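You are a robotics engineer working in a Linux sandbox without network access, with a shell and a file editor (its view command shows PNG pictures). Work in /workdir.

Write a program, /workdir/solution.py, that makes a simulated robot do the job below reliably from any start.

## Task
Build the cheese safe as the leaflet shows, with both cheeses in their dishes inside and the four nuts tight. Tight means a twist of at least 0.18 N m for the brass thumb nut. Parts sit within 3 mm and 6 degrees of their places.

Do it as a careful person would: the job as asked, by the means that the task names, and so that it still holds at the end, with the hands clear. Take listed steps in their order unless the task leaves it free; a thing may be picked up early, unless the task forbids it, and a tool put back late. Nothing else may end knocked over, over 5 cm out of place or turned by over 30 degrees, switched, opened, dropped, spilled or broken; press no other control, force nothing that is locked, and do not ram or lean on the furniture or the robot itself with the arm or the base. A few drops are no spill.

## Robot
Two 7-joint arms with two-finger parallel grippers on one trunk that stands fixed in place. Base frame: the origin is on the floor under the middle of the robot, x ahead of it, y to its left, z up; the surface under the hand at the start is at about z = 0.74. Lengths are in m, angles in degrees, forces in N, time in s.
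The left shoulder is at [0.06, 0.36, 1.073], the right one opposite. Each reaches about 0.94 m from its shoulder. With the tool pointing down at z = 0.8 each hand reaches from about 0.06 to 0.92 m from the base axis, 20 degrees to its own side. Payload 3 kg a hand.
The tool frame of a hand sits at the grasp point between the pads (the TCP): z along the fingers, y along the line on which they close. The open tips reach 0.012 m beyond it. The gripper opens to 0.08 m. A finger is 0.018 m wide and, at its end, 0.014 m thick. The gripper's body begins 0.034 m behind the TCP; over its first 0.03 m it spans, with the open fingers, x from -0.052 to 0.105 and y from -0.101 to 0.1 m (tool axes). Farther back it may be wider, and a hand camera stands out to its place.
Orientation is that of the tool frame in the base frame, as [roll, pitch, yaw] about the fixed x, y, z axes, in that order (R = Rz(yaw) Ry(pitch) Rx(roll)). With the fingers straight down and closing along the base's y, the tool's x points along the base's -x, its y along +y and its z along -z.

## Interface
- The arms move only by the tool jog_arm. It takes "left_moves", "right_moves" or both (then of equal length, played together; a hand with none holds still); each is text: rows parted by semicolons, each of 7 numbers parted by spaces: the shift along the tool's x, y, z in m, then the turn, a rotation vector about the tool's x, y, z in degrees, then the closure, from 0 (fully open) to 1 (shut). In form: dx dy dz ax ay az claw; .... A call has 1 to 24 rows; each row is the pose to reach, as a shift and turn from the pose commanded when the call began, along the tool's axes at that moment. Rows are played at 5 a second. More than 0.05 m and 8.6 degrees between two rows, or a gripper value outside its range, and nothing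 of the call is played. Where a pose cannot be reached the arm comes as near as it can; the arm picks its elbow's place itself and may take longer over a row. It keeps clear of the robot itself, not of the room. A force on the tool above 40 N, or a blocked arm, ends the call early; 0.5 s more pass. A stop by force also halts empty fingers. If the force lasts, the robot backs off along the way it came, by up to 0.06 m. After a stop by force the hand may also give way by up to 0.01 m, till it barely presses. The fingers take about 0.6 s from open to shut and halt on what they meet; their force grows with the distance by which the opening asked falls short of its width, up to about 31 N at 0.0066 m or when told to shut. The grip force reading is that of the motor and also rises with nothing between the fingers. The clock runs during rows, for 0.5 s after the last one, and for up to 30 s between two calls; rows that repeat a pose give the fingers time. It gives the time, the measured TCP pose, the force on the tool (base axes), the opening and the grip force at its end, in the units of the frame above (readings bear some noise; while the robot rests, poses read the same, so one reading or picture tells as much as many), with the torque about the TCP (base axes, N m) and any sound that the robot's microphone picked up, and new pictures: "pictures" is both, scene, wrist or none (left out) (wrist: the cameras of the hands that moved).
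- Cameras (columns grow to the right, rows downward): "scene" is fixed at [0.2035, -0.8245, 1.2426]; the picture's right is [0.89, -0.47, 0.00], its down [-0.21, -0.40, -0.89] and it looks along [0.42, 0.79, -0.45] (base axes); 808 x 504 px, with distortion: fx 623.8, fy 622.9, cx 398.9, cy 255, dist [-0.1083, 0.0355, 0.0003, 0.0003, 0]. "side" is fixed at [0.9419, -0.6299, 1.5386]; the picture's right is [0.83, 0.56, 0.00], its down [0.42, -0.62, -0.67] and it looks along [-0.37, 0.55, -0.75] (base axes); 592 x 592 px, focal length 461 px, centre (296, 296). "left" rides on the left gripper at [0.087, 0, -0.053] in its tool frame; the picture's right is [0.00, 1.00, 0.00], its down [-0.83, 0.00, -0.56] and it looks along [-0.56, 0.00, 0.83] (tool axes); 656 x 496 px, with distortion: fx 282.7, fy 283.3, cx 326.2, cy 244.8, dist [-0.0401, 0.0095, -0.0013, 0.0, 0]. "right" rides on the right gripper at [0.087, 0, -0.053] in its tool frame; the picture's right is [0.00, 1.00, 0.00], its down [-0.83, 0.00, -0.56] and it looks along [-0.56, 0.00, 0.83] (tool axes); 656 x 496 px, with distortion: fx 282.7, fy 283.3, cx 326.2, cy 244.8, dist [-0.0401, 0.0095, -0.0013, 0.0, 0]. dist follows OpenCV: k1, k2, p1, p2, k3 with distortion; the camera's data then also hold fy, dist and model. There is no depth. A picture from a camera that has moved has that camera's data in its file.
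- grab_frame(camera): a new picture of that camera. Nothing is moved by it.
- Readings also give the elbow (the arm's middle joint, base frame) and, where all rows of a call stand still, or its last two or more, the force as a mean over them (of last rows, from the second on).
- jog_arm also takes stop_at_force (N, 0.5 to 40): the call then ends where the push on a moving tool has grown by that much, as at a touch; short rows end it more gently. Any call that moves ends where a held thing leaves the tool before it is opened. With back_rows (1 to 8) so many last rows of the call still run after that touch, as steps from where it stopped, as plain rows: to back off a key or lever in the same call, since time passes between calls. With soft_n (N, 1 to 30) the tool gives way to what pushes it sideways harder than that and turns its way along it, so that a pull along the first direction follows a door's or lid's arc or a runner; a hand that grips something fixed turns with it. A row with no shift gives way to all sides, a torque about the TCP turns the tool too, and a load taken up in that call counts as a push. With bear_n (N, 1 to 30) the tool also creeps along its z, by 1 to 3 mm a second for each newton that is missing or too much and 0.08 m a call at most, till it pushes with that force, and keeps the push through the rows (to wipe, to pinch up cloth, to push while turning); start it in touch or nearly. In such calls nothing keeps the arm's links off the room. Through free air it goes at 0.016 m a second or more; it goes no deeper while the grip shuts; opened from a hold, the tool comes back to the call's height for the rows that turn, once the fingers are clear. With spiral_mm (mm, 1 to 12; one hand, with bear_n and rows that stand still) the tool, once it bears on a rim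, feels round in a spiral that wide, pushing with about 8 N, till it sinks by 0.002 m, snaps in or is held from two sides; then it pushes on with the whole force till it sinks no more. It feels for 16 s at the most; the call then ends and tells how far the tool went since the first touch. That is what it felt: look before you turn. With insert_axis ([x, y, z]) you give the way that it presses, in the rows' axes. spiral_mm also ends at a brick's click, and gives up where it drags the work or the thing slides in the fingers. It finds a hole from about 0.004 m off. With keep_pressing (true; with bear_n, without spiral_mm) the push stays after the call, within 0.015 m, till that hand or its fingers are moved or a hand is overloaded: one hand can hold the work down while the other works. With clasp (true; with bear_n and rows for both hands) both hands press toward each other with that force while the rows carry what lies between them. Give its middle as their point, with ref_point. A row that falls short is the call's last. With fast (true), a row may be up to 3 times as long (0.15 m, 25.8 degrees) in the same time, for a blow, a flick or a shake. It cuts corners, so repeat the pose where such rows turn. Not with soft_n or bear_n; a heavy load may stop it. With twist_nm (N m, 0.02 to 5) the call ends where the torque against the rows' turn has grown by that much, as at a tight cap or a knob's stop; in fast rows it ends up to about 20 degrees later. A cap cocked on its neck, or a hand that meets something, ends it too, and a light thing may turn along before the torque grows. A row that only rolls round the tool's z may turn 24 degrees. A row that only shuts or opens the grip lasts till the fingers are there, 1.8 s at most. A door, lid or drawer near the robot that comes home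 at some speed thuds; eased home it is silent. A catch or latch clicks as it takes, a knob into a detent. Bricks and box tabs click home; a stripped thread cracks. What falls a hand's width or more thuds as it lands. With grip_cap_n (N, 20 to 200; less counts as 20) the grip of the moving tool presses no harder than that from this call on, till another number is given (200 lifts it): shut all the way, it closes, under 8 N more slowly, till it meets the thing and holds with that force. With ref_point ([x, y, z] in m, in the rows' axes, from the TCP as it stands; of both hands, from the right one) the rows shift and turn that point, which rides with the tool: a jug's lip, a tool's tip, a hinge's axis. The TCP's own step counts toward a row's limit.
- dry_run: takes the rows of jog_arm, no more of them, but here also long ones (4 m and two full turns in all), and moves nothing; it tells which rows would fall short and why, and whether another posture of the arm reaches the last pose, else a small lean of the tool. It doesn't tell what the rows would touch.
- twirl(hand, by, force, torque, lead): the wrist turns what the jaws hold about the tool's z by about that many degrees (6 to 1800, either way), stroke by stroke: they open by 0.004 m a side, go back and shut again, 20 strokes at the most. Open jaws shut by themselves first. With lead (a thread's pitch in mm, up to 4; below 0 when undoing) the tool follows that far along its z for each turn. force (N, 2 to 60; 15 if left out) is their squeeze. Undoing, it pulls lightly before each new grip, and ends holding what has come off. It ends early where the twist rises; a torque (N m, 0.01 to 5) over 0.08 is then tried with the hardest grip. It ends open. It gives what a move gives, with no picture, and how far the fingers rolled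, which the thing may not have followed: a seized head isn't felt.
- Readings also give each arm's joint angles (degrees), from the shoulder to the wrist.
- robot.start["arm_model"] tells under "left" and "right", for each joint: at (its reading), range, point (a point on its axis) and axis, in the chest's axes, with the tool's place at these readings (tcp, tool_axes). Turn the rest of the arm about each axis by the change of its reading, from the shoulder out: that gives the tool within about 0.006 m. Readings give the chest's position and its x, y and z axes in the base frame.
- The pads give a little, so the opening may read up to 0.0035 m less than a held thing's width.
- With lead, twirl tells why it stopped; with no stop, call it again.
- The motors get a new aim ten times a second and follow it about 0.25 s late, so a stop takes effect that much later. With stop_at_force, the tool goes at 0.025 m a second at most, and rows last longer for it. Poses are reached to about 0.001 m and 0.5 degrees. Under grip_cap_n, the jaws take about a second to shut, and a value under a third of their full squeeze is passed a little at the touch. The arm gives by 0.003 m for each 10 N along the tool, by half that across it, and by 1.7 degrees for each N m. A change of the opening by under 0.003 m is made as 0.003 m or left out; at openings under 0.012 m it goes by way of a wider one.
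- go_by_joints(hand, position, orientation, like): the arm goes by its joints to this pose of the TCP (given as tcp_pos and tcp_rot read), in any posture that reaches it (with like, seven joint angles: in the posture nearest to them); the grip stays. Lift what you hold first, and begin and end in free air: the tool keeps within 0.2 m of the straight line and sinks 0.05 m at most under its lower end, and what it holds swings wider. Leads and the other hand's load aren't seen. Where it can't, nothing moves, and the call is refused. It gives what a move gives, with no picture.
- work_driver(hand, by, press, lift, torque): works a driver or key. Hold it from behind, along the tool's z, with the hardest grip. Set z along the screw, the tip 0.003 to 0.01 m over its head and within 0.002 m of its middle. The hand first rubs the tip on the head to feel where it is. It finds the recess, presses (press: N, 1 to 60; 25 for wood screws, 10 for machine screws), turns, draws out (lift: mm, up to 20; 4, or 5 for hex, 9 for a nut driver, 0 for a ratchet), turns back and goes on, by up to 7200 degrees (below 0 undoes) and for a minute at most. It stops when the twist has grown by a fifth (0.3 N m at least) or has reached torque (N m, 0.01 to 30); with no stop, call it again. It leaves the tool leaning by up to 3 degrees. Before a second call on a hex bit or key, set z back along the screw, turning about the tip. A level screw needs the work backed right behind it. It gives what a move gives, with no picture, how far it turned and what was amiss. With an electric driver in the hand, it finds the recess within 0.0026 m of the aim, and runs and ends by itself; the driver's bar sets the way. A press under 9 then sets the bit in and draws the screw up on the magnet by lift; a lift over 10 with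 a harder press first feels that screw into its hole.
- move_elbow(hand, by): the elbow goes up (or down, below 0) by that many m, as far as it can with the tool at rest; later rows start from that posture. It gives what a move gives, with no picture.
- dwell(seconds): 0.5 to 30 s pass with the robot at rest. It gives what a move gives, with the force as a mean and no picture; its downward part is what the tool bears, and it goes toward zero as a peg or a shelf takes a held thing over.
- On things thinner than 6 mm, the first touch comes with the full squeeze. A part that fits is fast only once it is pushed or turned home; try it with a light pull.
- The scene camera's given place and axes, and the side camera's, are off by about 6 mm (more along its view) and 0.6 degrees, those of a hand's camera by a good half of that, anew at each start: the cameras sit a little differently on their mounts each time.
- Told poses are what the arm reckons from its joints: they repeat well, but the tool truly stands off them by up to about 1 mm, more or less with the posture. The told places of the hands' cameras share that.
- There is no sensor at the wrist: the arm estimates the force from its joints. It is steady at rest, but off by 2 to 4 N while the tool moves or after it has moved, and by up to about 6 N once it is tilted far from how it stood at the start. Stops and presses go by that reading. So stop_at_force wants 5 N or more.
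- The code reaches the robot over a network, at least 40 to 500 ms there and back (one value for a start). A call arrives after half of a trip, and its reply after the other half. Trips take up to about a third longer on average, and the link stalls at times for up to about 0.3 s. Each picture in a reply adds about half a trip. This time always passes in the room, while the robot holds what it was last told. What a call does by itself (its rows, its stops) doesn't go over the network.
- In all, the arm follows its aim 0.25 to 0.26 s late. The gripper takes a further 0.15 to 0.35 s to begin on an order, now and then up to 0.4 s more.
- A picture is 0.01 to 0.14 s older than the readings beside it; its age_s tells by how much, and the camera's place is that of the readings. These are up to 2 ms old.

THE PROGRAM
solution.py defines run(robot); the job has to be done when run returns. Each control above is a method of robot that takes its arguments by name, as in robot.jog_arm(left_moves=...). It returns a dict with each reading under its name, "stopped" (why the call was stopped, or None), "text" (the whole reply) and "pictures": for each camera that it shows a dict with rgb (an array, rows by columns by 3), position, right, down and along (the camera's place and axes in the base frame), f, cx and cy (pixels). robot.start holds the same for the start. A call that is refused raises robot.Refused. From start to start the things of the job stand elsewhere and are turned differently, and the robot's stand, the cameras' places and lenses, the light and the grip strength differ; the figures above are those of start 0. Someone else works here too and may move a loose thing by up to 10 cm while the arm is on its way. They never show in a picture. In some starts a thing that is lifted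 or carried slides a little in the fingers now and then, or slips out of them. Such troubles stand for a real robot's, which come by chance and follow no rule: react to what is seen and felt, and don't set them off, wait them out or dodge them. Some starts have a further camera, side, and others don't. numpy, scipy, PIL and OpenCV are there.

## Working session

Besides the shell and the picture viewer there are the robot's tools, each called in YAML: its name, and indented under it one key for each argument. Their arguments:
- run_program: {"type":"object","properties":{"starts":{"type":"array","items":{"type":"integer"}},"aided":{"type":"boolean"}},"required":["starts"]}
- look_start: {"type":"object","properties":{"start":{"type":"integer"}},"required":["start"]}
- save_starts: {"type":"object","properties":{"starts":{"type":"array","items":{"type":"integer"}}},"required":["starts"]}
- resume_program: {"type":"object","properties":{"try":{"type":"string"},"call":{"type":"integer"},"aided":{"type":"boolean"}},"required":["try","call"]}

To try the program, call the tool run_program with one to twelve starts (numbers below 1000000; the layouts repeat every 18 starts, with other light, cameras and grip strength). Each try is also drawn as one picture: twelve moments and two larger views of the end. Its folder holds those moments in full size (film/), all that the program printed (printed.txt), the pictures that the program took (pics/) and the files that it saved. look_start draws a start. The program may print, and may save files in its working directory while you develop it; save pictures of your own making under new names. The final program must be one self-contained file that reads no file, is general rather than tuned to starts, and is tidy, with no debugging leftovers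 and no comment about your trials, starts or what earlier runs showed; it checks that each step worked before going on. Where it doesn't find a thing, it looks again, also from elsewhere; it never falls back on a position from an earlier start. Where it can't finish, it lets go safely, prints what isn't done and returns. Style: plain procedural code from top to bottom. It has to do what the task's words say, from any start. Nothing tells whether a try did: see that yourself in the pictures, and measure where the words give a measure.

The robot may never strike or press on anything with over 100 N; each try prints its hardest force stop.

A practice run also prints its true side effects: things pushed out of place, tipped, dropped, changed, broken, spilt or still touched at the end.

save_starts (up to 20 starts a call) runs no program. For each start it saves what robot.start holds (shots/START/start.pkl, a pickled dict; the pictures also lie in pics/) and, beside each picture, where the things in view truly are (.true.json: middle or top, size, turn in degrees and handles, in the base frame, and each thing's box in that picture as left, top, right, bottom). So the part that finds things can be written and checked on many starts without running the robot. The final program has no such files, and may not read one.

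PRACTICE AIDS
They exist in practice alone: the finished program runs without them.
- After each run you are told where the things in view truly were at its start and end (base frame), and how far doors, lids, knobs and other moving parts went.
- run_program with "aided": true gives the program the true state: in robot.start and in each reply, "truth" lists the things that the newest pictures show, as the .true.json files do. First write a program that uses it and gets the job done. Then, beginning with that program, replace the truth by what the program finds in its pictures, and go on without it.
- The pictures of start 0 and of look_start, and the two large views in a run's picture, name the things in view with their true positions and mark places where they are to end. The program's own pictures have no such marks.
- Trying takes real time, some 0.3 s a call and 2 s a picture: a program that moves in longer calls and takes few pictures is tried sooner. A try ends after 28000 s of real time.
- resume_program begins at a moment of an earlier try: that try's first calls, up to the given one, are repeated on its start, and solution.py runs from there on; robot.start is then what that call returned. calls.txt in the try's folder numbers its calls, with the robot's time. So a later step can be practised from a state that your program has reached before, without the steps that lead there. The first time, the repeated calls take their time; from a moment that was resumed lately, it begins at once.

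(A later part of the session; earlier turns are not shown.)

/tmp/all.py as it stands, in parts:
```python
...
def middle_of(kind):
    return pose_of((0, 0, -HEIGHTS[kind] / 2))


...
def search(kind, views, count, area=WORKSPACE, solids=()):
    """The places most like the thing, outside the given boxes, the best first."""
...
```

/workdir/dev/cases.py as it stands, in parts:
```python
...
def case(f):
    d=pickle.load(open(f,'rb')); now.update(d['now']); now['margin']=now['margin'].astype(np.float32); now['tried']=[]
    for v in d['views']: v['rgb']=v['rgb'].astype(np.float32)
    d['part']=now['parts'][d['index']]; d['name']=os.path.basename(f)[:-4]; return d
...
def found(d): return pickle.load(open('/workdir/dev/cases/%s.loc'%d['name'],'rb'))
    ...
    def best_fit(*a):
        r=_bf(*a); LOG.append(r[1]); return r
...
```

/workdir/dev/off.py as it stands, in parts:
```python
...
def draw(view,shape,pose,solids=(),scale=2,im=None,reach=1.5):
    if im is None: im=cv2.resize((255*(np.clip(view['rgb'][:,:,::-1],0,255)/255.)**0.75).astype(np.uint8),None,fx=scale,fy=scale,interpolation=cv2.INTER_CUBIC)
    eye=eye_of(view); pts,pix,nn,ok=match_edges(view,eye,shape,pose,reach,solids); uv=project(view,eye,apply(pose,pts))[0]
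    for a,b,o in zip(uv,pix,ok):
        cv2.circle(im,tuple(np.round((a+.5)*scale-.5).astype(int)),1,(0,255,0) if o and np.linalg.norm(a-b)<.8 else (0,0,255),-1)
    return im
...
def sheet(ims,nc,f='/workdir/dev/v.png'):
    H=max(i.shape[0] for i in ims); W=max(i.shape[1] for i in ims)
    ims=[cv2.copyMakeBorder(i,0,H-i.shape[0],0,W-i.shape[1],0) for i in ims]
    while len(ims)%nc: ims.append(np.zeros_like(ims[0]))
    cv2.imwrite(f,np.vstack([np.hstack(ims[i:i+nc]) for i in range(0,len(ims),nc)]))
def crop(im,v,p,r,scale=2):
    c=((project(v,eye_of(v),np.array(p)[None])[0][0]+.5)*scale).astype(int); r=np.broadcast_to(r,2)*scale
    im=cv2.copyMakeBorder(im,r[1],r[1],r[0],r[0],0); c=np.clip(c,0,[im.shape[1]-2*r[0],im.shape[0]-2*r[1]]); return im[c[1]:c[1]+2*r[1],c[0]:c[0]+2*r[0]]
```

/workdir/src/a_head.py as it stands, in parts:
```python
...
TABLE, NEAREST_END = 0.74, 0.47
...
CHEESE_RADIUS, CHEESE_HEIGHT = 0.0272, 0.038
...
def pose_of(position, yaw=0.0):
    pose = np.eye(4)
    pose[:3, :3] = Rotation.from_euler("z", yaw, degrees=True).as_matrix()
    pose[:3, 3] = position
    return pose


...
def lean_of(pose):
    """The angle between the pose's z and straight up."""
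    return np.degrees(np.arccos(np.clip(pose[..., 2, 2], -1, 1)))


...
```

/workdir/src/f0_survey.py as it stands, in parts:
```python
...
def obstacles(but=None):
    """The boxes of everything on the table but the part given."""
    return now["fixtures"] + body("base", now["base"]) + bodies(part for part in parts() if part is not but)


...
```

View /workdir/dev/v.png

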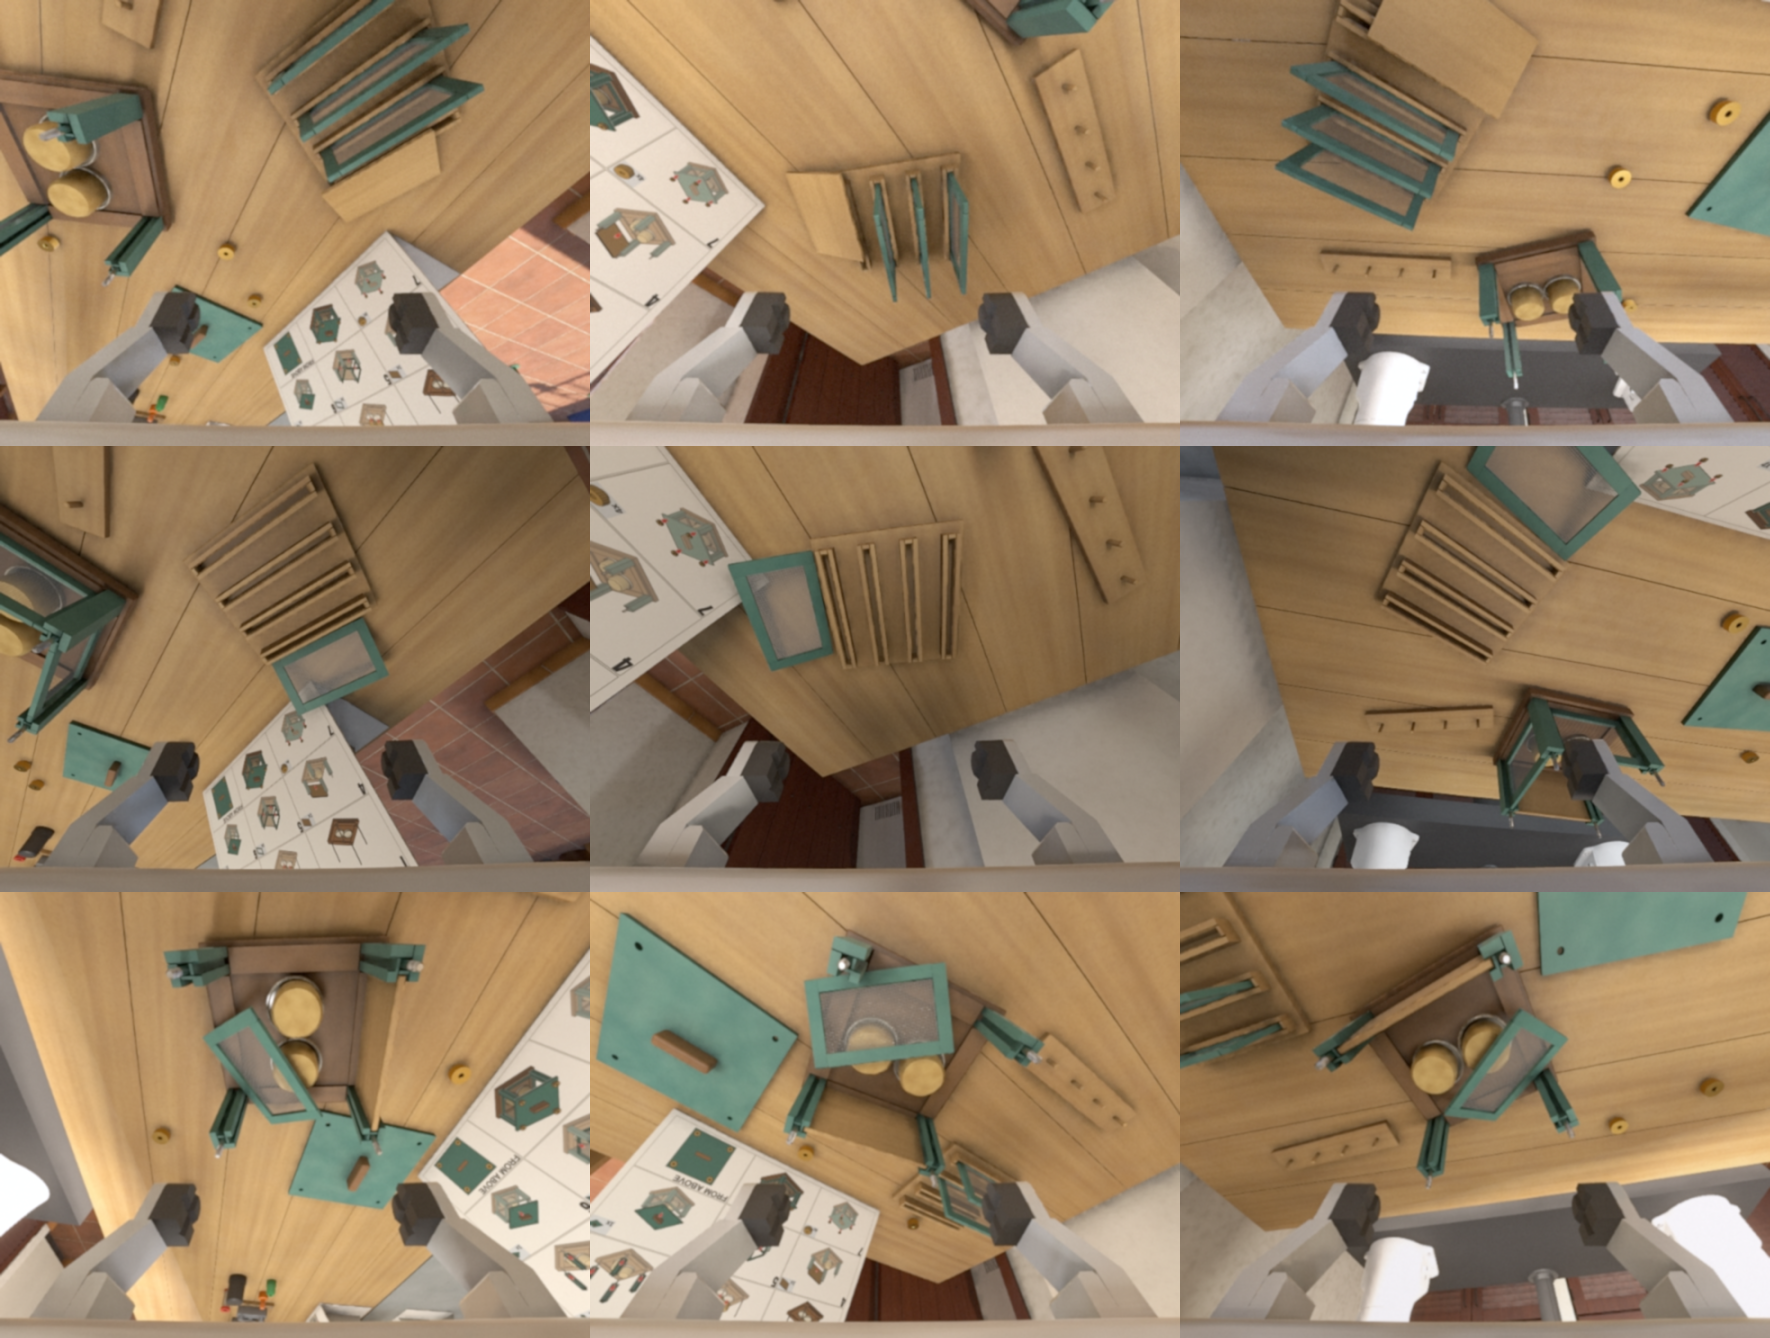

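```bash
cd /workdir; export OMP_NUM_THREADS=1; grep "best_fit" runs/034_start512/log.txt | head -12 | tr '\n' ' '; python3 dev/cases.py mk 034; ls dev/cases/*_51[0-5]_*.pkl | wc -l; cat > dev/t1.py <<'E'
import sys; names=sys.argv[1:]; sys.argv=sys.argv[:1]
exec(open('dev/cases.py').read())
ims=[]
for n in names:
    d=case('dev/cases/%s.pkl'%n); vs=d['views']; p=d['part']; solids=obstacles(p)
    c=min([t['centre'] for t in d['truth'] if 'cured' in t['name']],key=lambda c:np.linalg.norm(np.array(c[:2])-p['pose'][:2,3])) if d['truth'] else found(d)@middle_of('cheese')@[0,0,0,1]
    pose,q=best_fit('cheese',vs,[pose_of((c[0],c[1],TABLE+CHEESE_HEIGHT))],solids); print(n,q,pose[:3,3],lean_of(pose),c,[s[:3,3] for s in search('cheese',vs,3,solids=solids)])
    for v in vs: ims.append(crop(draw(v,cheese_outline,pose,solids,4),v,c[:3],50,4))
sheet(ims,3)
E
python3 dev/t1.py cheese_512_0$(ls dev/cases | grep -o "cheese_512_0.." | head -1 | cut -c13-) cheese_502_073
```

```text
[70]   best_fit 0.53 [70]   best_fit 0.54 [77]   best_fit 0.49 [77]   best_fit 0.52 [86]   best_fit 0.54 [86]   best_fit 0.54 [98]   best_fit 0.55 [98]   best_fit 0.55 [133]   best_fit 0.92 [219]   best_fit 0.22 [219]   best_fit 0.86 [244]   best_fit 0.86 95
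cheese_512_059 0.5255102040816326 [ 0.4552 -0.2639  0.7778] 0.9772979971803596 [0.455, -0.265, 0.759] [array([ 0.454, -0.264,  0.778])]
cheese_502_073 0.5915841584158416 [ 0.4415 -0.3072  0.7767] 0.18749780520921364 [ 0.4415 -0.3073  0.7578  1.    ] [array([ 0.442, -0.308,  0.778]), array([ 0.542, -0.716,  0.778])]
```

View /workdir/dev/v.png

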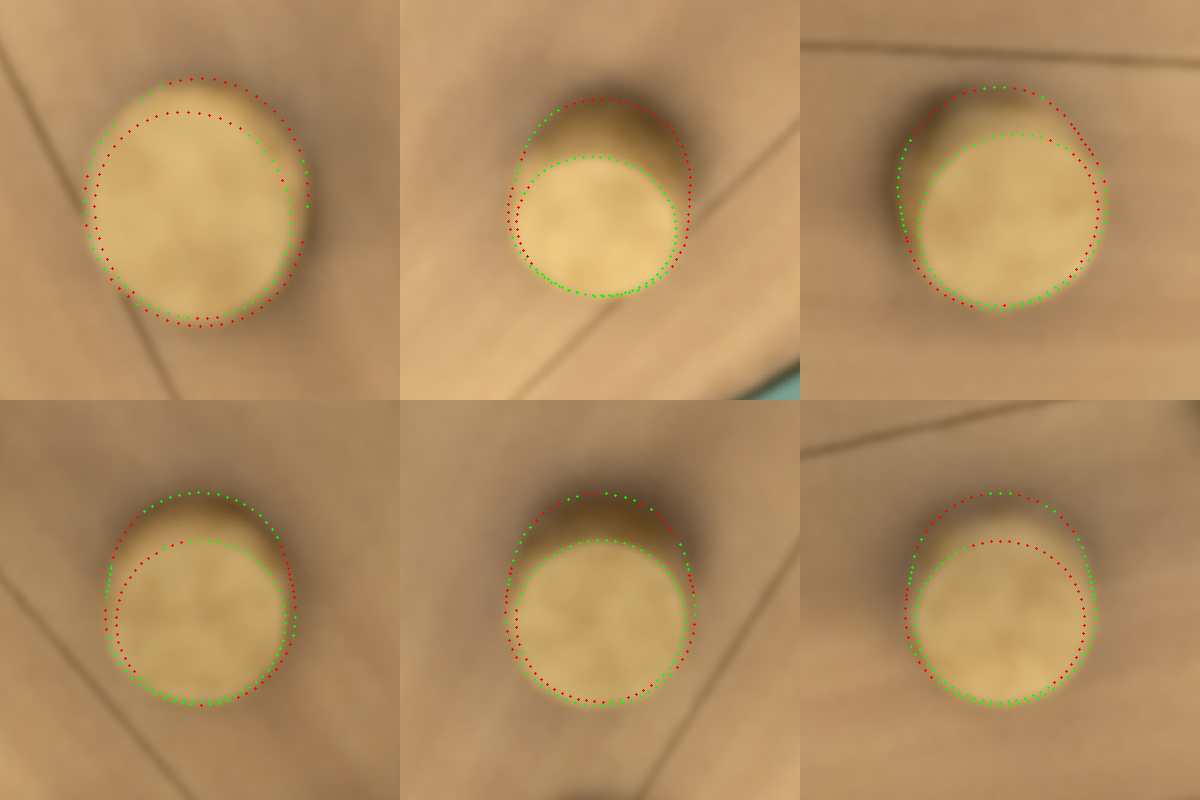

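```bash
cd /workdir && wc -l src/*.py && cat dev/build.sh && cat src/a_head.py src/b_motion.py
```

```text
  179 src/a_head.py
  201 src/b_motion.py
  227 src/c_vision.py
  133 src/d_shapes.py
  213 src/e_search.py
  126 src/f0_survey.py
  193 src/fa_lost.py
  289 src/g_plan.py
  417 src/h_handle.py
   49 src/z_run.py
 2027 total
#!/bin/bash
# build.sh            -> clean solution.py
# build.sh dev [checkpoint.pkl] [extra.py] -> with dev tail
cd /workdir; cat src/*.py > solution.py
if [ "$1" = dev ]; then cat dev/tail.py >> solution.py; shift
 for a in "$@"; do case $a in
  *.pkl) python3 -c "import sys,base64,zlib;print('RESUME=%r'%base64.b64encode(zlib.compress(open('$a','rb').read())).decode())" >> solution.py;;
  *.py) cat $a >> solution.py;; esac; done
fi
python3 -m py_compile solution.py && wc -l solution.py
"""Builds the cheese safe: cheeses, corner posts, back board, gauze panels, roof and thumb nuts."""
import functools
import itertools

import cv2
import numpy as np
from scipy import ndimage
from scipy.spatial.transform import Rotation

HANDS = ("left", "right")
SIDE = {"left": 1, "right": -1}
OTHER = {"left": "right", "right": "left"}
UP = np.array([0.0, 0.0, 1.0])

# Sizes of the kit (m). Heights of the safe count from the table.
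TABLE, NEAREST_END = 0.74, 0.47
PLATE_HALF, PLATE_EDGE, PLATE_TOP, SILL_TOP = 0.1, 0.0203, 0.022, 0.028
DISH_RADIUS, DISH_FLOOR, DISH_RIM = 0.033, 0.024, 0.03
ROD_OFFSET, ROD_RADIUS, ROD_TOP = 0.082, 0.003, 0.147
CORNERS = ROD_OFFSET * np.array([(1, 1, 0), (-1, 1, 0), (-1, -1, 0), (1, -1, 0)])
POST_HALF, POST_LENGTH, POST_PITCH = 0.012, 0.1, 0.058
PANEL_HALF, PANEL_THICK, PANEL_HEIGHT, PANEL_PITCH = 0.074, 0.006, 0.093, 0.048
FRAME_BAR, GAUZE_HALF = 0.014, 0.001
HOLDER_FLOOR = 0.012
ROOF_HALF, ROOF_THICK, ROOF_HOLE, ROOF_TOP = 0.103, 0.01, 0.0043, 0.132
HANDLE_HALF, HANDLE_THICK, HANDLE_HEIGHT = 0.035, 0.016, 0.026
CHEESE_RADIUS, CHEESE_HEIGHT = 0.0272, 0.038
CHEESE_PROFILE = np.array([(0, 0), (0.0238, -0.0002), (0.0271, -0.005), (0.0271, -0.0338), (0.0246, -0.0378), (0, -0.038)])
LEAFLET_HALF, LEAFLET_HEIGHT, LEAFLET_LEAN = 0.21, 0.3, 30
NUT_RADIUS, NUT_COLLAR, NUT_HOLE, NUT_HEIGHT, NUT_KNURL = 0.0132, 0.008, 0.0033, 0.016, 0.011
NUT_THREAD, NUT_PITCH = 0.007, 0.001

# The arm.
UPPER_ARM, FOREARM, FOREARM_SKEW, WRIST_OFFSET, WRIST_TO_TCP = 0.3266, 0.3928, 0.2116, 0.088, 0.207
# With the wrist nearer to the shoulder than this, the elbow swings aside.
FOLDED = 0.235
OPEN, FINGER_TIP, FINGER_HALF = 0.08, 0.012, 0.009
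TRAVEL_HEIGHT, HOVER = TABLE + 0.28, 0.05
# The push (N) that counts as a touch.
TOUCH = 8.0

# How the colour changes from outside an outline to inside it (red, green, blue).
GREEN = (-0.7, 0.7, 0.0)
NOT_GREEN = (0.7, -0.7, 0.0)
WHITE = (0.0, 0.0, 1.0)
GREY = (-0.7, 0.0, 0.7)
LIGHT = (0.58, 0.58, 0.58)
DARK = (-0.58, -0.58, -0.58)
ANY = (0.0, 0.0, 0.0)
# Pictures are balanced so that the table top has this colour.
WOOD = np.array([1.0, 0.74, 0.46])

# What the program knows: the robot, its last reply, the hands' state and the things found.
now = {}


# ---------------------------------------------------------------- poses (4 x 4 matrices) and boxes

def pose_of(position, yaw=0.0):
    pose = np.eye(4)
    pose[:3, :3] = Rotation.from_euler("z", yaw, degrees=True).as_matrix()
    pose[:3, 3] = position
    return pose


def nudge(step):
    """The pose made of a shift (m) and a rotation vector (radians)."""
    pose = np.eye(4)
    pose[:3, :3] = Rotation.from_rotvec(step[3:]).as_matrix()
    pose[:3, 3] = step[:3]
    return pose


def turned(x=0.0, y=0.0, z=0.0):
    """The pose made of a rotation vector in degrees."""
    return nudge(np.radians([0, 0, 0, x, y, z]))


def inverse(pose):
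    return np.linalg.inv(pose)


def apply(pose, points):
    return np.asarray(points, float) @ pose[:3, :3].T + pose[:3, 3]


def apply_each(poses, points):
    return points @ poses[:, :3, :3].transpose(0, 2, 1) + poses[:, None, :3, 3]


def shifted(pose, shift):
    return pose_of(shift) @ pose


def yaw_of(pose):
    return np.degrees(np.arctan2(pose[1, 0], pose[0, 0]))


def heading(pose):
    """The yaw of the tool, as tool_pose counts it."""
    return np.degrees(np.arctan2(-pose[..., 0, 1], pose[..., 1, 1]))


def lean_of(pose):
    """The angle between the pose's z and straight up."""
    return np.degrees(np.arccos(np.clip(pose[..., 2, 2], -1, 1)))


def tilt_of(pose):
    """The angle between the tool's fingers and straight down."""
    return 180 - lean_of(pose)


def distance(a, b):
    return np.linalg.norm(a[:3, 3] - b[:3, 3])


def gap(a, b):
    """The level distance between two poses."""
    return np.linalg.norm(a[:2, 3] - b[:2, 3])


def wrap(angle, period=360.0):
    return (angle + period / 2) % period - period / 2


def unit(vectors):
    return vectors / np.maximum(np.linalg.norm(vectors, axis=-1, keepdims=True), 1e-12)


def dot(a, b):
    return (a * b).sum(-1, keepdims=True)


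def tool_pose(position, yaw, tilt=0.0, lean=0.0):
    """Fingers down. At yaw 0 the camera is on the robot's side and a tilt points the fingers ahead."""
    turn = Rotation.from_euler("ZYX", [yaw, -tilt, lean], degrees=True).as_matrix()
    pose = pose_of(position)
    pose[:3, :3] = turn @ np.diag([-1.0, 1.0, -1.0])
    return pose


def box(pose, low, high):
    low, high = np.array(low, float), np.array(high, float)
    return pose @ pose_of((low + high) / 2), (high - low) / 2


def box_distance(solid, points):
    outside = np.abs(apply(inverse(solid[0]), points)) - solid[1]
    return np.linalg.norm(np.maximum(outside, 0), axis=-1) + np.minimum(outside.max(axis=-1), 0)


def floor_distance(solids, points):
    """The level distance from points to the nearest of some boxes. Those that lean count with all of their shadow."""
    least = np.full(points.shape[:-1], 9.0)
    for frame, half in solids:
        level = pose_of(frame[:3, 3], yaw_of(frame)) if abs(frame[2, 0]) < 0.7 else pose_of(frame[:3, 3], heading(frame))
        least = np.minimum(least, box_distance((level, np.abs(level[:3, :3].T @ frame[:3, :3]) @ half + UP), points))
    return least


def first_hit(eye, points, solids, margin):
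    """At what share of the way to each point a ray from the eye meets one of the boxes, these grown by the margin."""
    nearest = np.full(points.shape[:-1], 9.0)
    for frame, half in solids:
        back = inverse(frame)
        start = apply(back, eye)
        rays = apply(back, points) - start
        rays[np.abs(rays) < 1e-9] = 1e-9
        first, second = (-half - margin - start) / rays, (half + margin - start) / rays
        enter, leave = np.minimum(first, second).max(axis=-1), np.maximum(first, second).min(axis=-1)
        nearest = np.where((enter < leave) & (leave > 0), np.minimum(nearest, enter), nearest)
    return nearest


def hidden(eye, points, solids, margin):
    return first_hit(eye, points, solids, margin) < 1


# ---------------------------------------------------------------- moving the arms

def tool(hand):
    pose = pose_of(now["reply"][hand + "_tcp_pos"])
    pose[:3, :3] = Rotation.from_euler("xyz", now["reply"][hand + "_tcp_rot"], degrees=True).as_matrix()
    return pose


def width(hand):
    return now["reply"][hand + "_gripper_width"]


def force(hand):
    return np.array(now["reply"][hand + "_ft_force"])


def nearest_hand(pose):
    return min(HANDS, key=lambda hand: gap(tool(hand), pose))


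def bearing(hand, position):
    """The direction in which a point lies from the shoulder."""
    way = position - now["shoulder"][hand]
    return np.degrees(np.arctan2(way[..., 1], way[..., 0]))


def wrist_turn(hand, pose):
    """How far the last joint is from the middle of its range at this pose."""
    return wrap(heading(pose) - bearing(hand, pose[..., :3, 3]) + 45 * SIDE[hand])


def line_to(hand, start, goal, stride, turn):
    """Poses along a straight line. The wrist turns the way that its range allows."""
    swing = (wrist_turn(hand, goal) - wrist_turn(hand, start)
             + wrap(bearing(hand, goal[:3, 3]) - bearing(hand, start[:3, 3])))
    rest = Rotation.from_matrix(start[:3, :3].T @ turned(z=-swing)[:3, :3] @ goal[:3, :3]).as_rotvec()
    shift = goal[:3, 3] - start[:3, 3]
    count = int(np.ceil(max(np.linalg.norm(shift) / stride, np.hypot(swing, np.degrees(np.linalg.norm(rest))) / turn,
                            1e-6)))
    poses = []
    for share in np.arange(1, count + 1) / count:
        pose = pose_of(start[:3, 3] + share * shift, share * swing)
        pose[:3, :3] = pose[:3, :3] @ start[:3, :3] @ Rotation.from_rotvec(share * rest).as_matrix()
        poses.append(pose)
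    return poses


def rows_text(hand, start, poses):
    rows = []
    for pose in poses:
        step = inverse(start) @ pose
        turn = Rotation.from_matrix(step[:3, :3]).as_rotvec(degrees=True)
        rows.append(" ".join("%.5f" % value for value in (*step[:3, 3], *turn, 1 - now["opening"][hand] / OPEN)))
    return ";".join(rows)


def play(paths, **options):
    """Plays a list of poses for each hand given. Returns False if the robot stopped early or fell short."""
    count = max(len(path) for path in paths.values())
    paths = {hand: path + path[-1:] * (count - len(path)) for hand, path in paths.items()}
    starts = {hand: tool(hand) for hand in paths}
    for first in range(0, count, 20):
        rows = {hand + "_moves": rows_text(hand, starts[hand], path[first:first + 20]) for hand, path in paths.items()}
        now["reply"] = now["robot"].jog_arm(**rows, **options)
        starts = {hand: path[min(first + 20, count) - 1] for hand, path in paths.items()}
        if now["reply"]["stopped"] or any(distance(tool(hand), pose) > 0.015 for hand, pose in starts.items()):
            return False
    return True


def move(hand, *goals, stride=0.045, settle=0, **options):
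    """Goes through the goals in straight lines."""
    path = [tool(hand)]
    for goal in goals:
        path += line_to(hand, path[-1], goal, stride, 8.0)
    return play({hand: path[1:] + path[-1:] * settle}, **options)


def move_both(goals, settle=0):
    paths = {hand: line_to(hand, tool(hand), goal, 0.045, 8.0) for hand, goal in goals.items()}
    return play({hand: path + path[-1:] * settle for hand, path in paths.items()})


def set_fingers(hand, opening, **options):
    now["opening"][hand] = opening
    return play({hand: [tool(hand)] * 3}, **options)


def raised(pose, height):
    return shifted(pose, (0, 0, max(0.0, height - pose[2, 3])))


def off_the_walls(pose):
    """The pose, drawn in from the table's ends, where a wall may stand."""
    y = pose[1, 3]
    return shifted(pose, (0, np.clip(y, 0.15 - now["ends"]["right"], now["ends"]["left"] - 0.15) - y, 0))


def rest_pose(hand):
    return off_the_walls(tool_pose((0.42, 0.44 * SIDE[hand], TABLE + 0.37), 0))


def forearm_at(hand, pose):
    """The wrist and the forearm's direction with the elbow up, and by how much the arm could stretch further."""
    shoulder, axis = now["shoulder"][hand], pose[..., :3, 2]
    flange = pose[..., :3, 3] - WRIST_TO_TCP * axis
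    forearm = flange - shoulder
    for _ in range(2):
        wrist = flange - WRIST_OFFSET * unit(forearm - dot(forearm, axis) * axis)
        span = np.linalg.norm(wrist - shoulder, axis=-1, keepdims=True)
        along = (wrist - shoulder) / span
        bend = FOREARM_SKEW + np.arccos(np.minimum(1, (span ** 2 + FOREARM ** 2 - UPPER_ARM ** 2) / (2 * span * FOREARM)))
        forearm = np.cos(bend) * along - np.sin(bend) * unit(UP - along[..., 2:] * along)
    return wrist, forearm, UPPER_ARM + FOREARM - span[..., 0]


def spare_reach(hand, pose):
    return forearm_at(hand, pose)[2]


def within_reach(hand, pose, spare=0.01):
    """The pose, drawn toward the shoulder or pushed away from it if need be."""
    for _ in range(4):
        room = spare_reach(hand, pose)
        lack = np.clip(room, spare, UPPER_ARM + FOREARM - FOLDED) - room
        pose = shifted(pose, lack * unit((now["shoulder"][hand] - pose[:3, 3]) * (1, 1, 0)))
    return pose


def hand_balls(opening):
    """Fingers, hand and camera as balls in the tool's frame, the six of the fingers first: x, y, z and radius."""
    balls = [(0, sign * (opening / 2 + out), z, radius) for sign in (1, -1)
             for out, z, radius in ((0.007, 0.002, 0.009), (0.011, -0.012, 0.011), (0.015, -0.026, 0.013))]
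    balls += [(x, y, z, 0.024) for y in np.linspace(-0.08, 0.08, 9) for x, z in ((0, -0.058), (0.01, -0.09), (-0.01, -0.09))]
    balls += [(-0.034, 0, -0.056, 0.022), (0.091, 0, -0.067, 0.024), (0.055, 0, -0.09, 0.02), (0, 0, -0.135, 0.05),
              (0, 0, -0.185, 0.07), (0, 0, -0.24, 0.065)]
    return np.array(balls)


def arm_balls(hand, poses, openings):
    """The middles of the balls of hand, wrist and forearm at each pose, and their radii."""
    shut = hand_balls(0.0)
    balls = shut + np.reshape(openings, (-1, 1, 1)) * (hand_balls(1.0) - shut)
    wrist, forearm, _ = forearm_at(hand, poses)
    axes = np.stack([forearm, unit(np.cross(forearm, poses[:, :3, 2]))], 1)
    arm = np.array([(0, 0, 0.06), (0, 0.078, 0.064), (-0.075, 0.08, 0.05), (-0.14, 0.06, 0.055), (-0.21, 0.02, 0.065),
                    (-0.29, 0, 0.065)])
    middles = np.hstack([apply_each(poses, balls[..., :3]), wrist[:, None] + arm[:, :2] @ axes])
    return middles, np.r_[shut[:, 3], arm[:, 2]]


def clearances(hand, poses, openings, solids):
    """How far each of the arm's balls is from the table and the boxes, at each pose."""
    middles, radii = arm_balls(hand, np.array(poses), openings)
    return np.min([middles[..., 2] - TABLE] + [box_distance(solid, middles) for solid in solids], 0) - radii


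def straighten(hand):
    """Brings an elbow that has wandered aside back up, with the hand high over the table."""
    if abs(now["reply"][hand + "_joint angles"][2]) < 40:
        return
    move(hand, within_reach(hand, raised(tool(hand), TRAVEL_HEIGHT + 0.05)))
    position, side = tool(hand)[:3, 3], SIDE[hand]
    posture = [-side * bearing(hand, position), 0, 0, 120, 0, 55, side * wrist_turn(hand, tool(hand)) - 45]
    try:
        now["reply"] = now["robot"].go_by_joints(hand=hand, position=position.tolist(), like=np.array(posture).tolist(),
                                                 orientation=now["reply"][hand + "_tcp_rot"])
    except now["robot"].Refused:
        now["reply"] = now["robot"].move_elbow(hand=hand, by=0.2)


def go_over(hand, goal, load=None):
    """Goes to the goal over everything on the table. The load is points, in the tool's frame, of what it carries."""
    if load is None:
        straighten(hand)
    for height in TRAVEL_HEIGHT + 0.03 * np.arange(5):
        ends = [within_reach(hand, raised(pose, height)) for pose in (tool(hand), goal)]
        path = line_to(hand, *ends, 0.03, 8.0)
        carried = apply_each(np.array(path), np.zeros((1, 3)) if load is None else load)
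        if (clearances(hand, path, OPEN, now["fixtures"]).min() > 0.02
                and all(box_distance(solid, carried).min() > 0.03 for solid in now["fixtures"])):
            break
    return move(hand, *ends, goal, settle=1)


def rest(hand):
    if gap(tool(hand), rest_pose(hand)) > 0.02:
        go_over(hand, rest_pose(hand))


def travel(hand, goal, load=None):
    """Sends the other arm to its resting place, then goes to the goal. Close to things, it feels its way down."""
    rest(OTHER[hand])
    descent = [within_reach(hand, shifted(goal, height * UP), 0.003) for height in np.arange(0.14, 0, -0.01)] + [goal]
    close = clearances(hand, descent, now["opening"][hand], obstacles()).min(1) < 0.012
    if not close.any():
        return go_over(hand, goal, load)
    return (go_over(hand, descent[max(0, close.argmax() - 1)], load)
            and move(hand, goal, settle=1, stop_at_force=2 * TOUCH))
```

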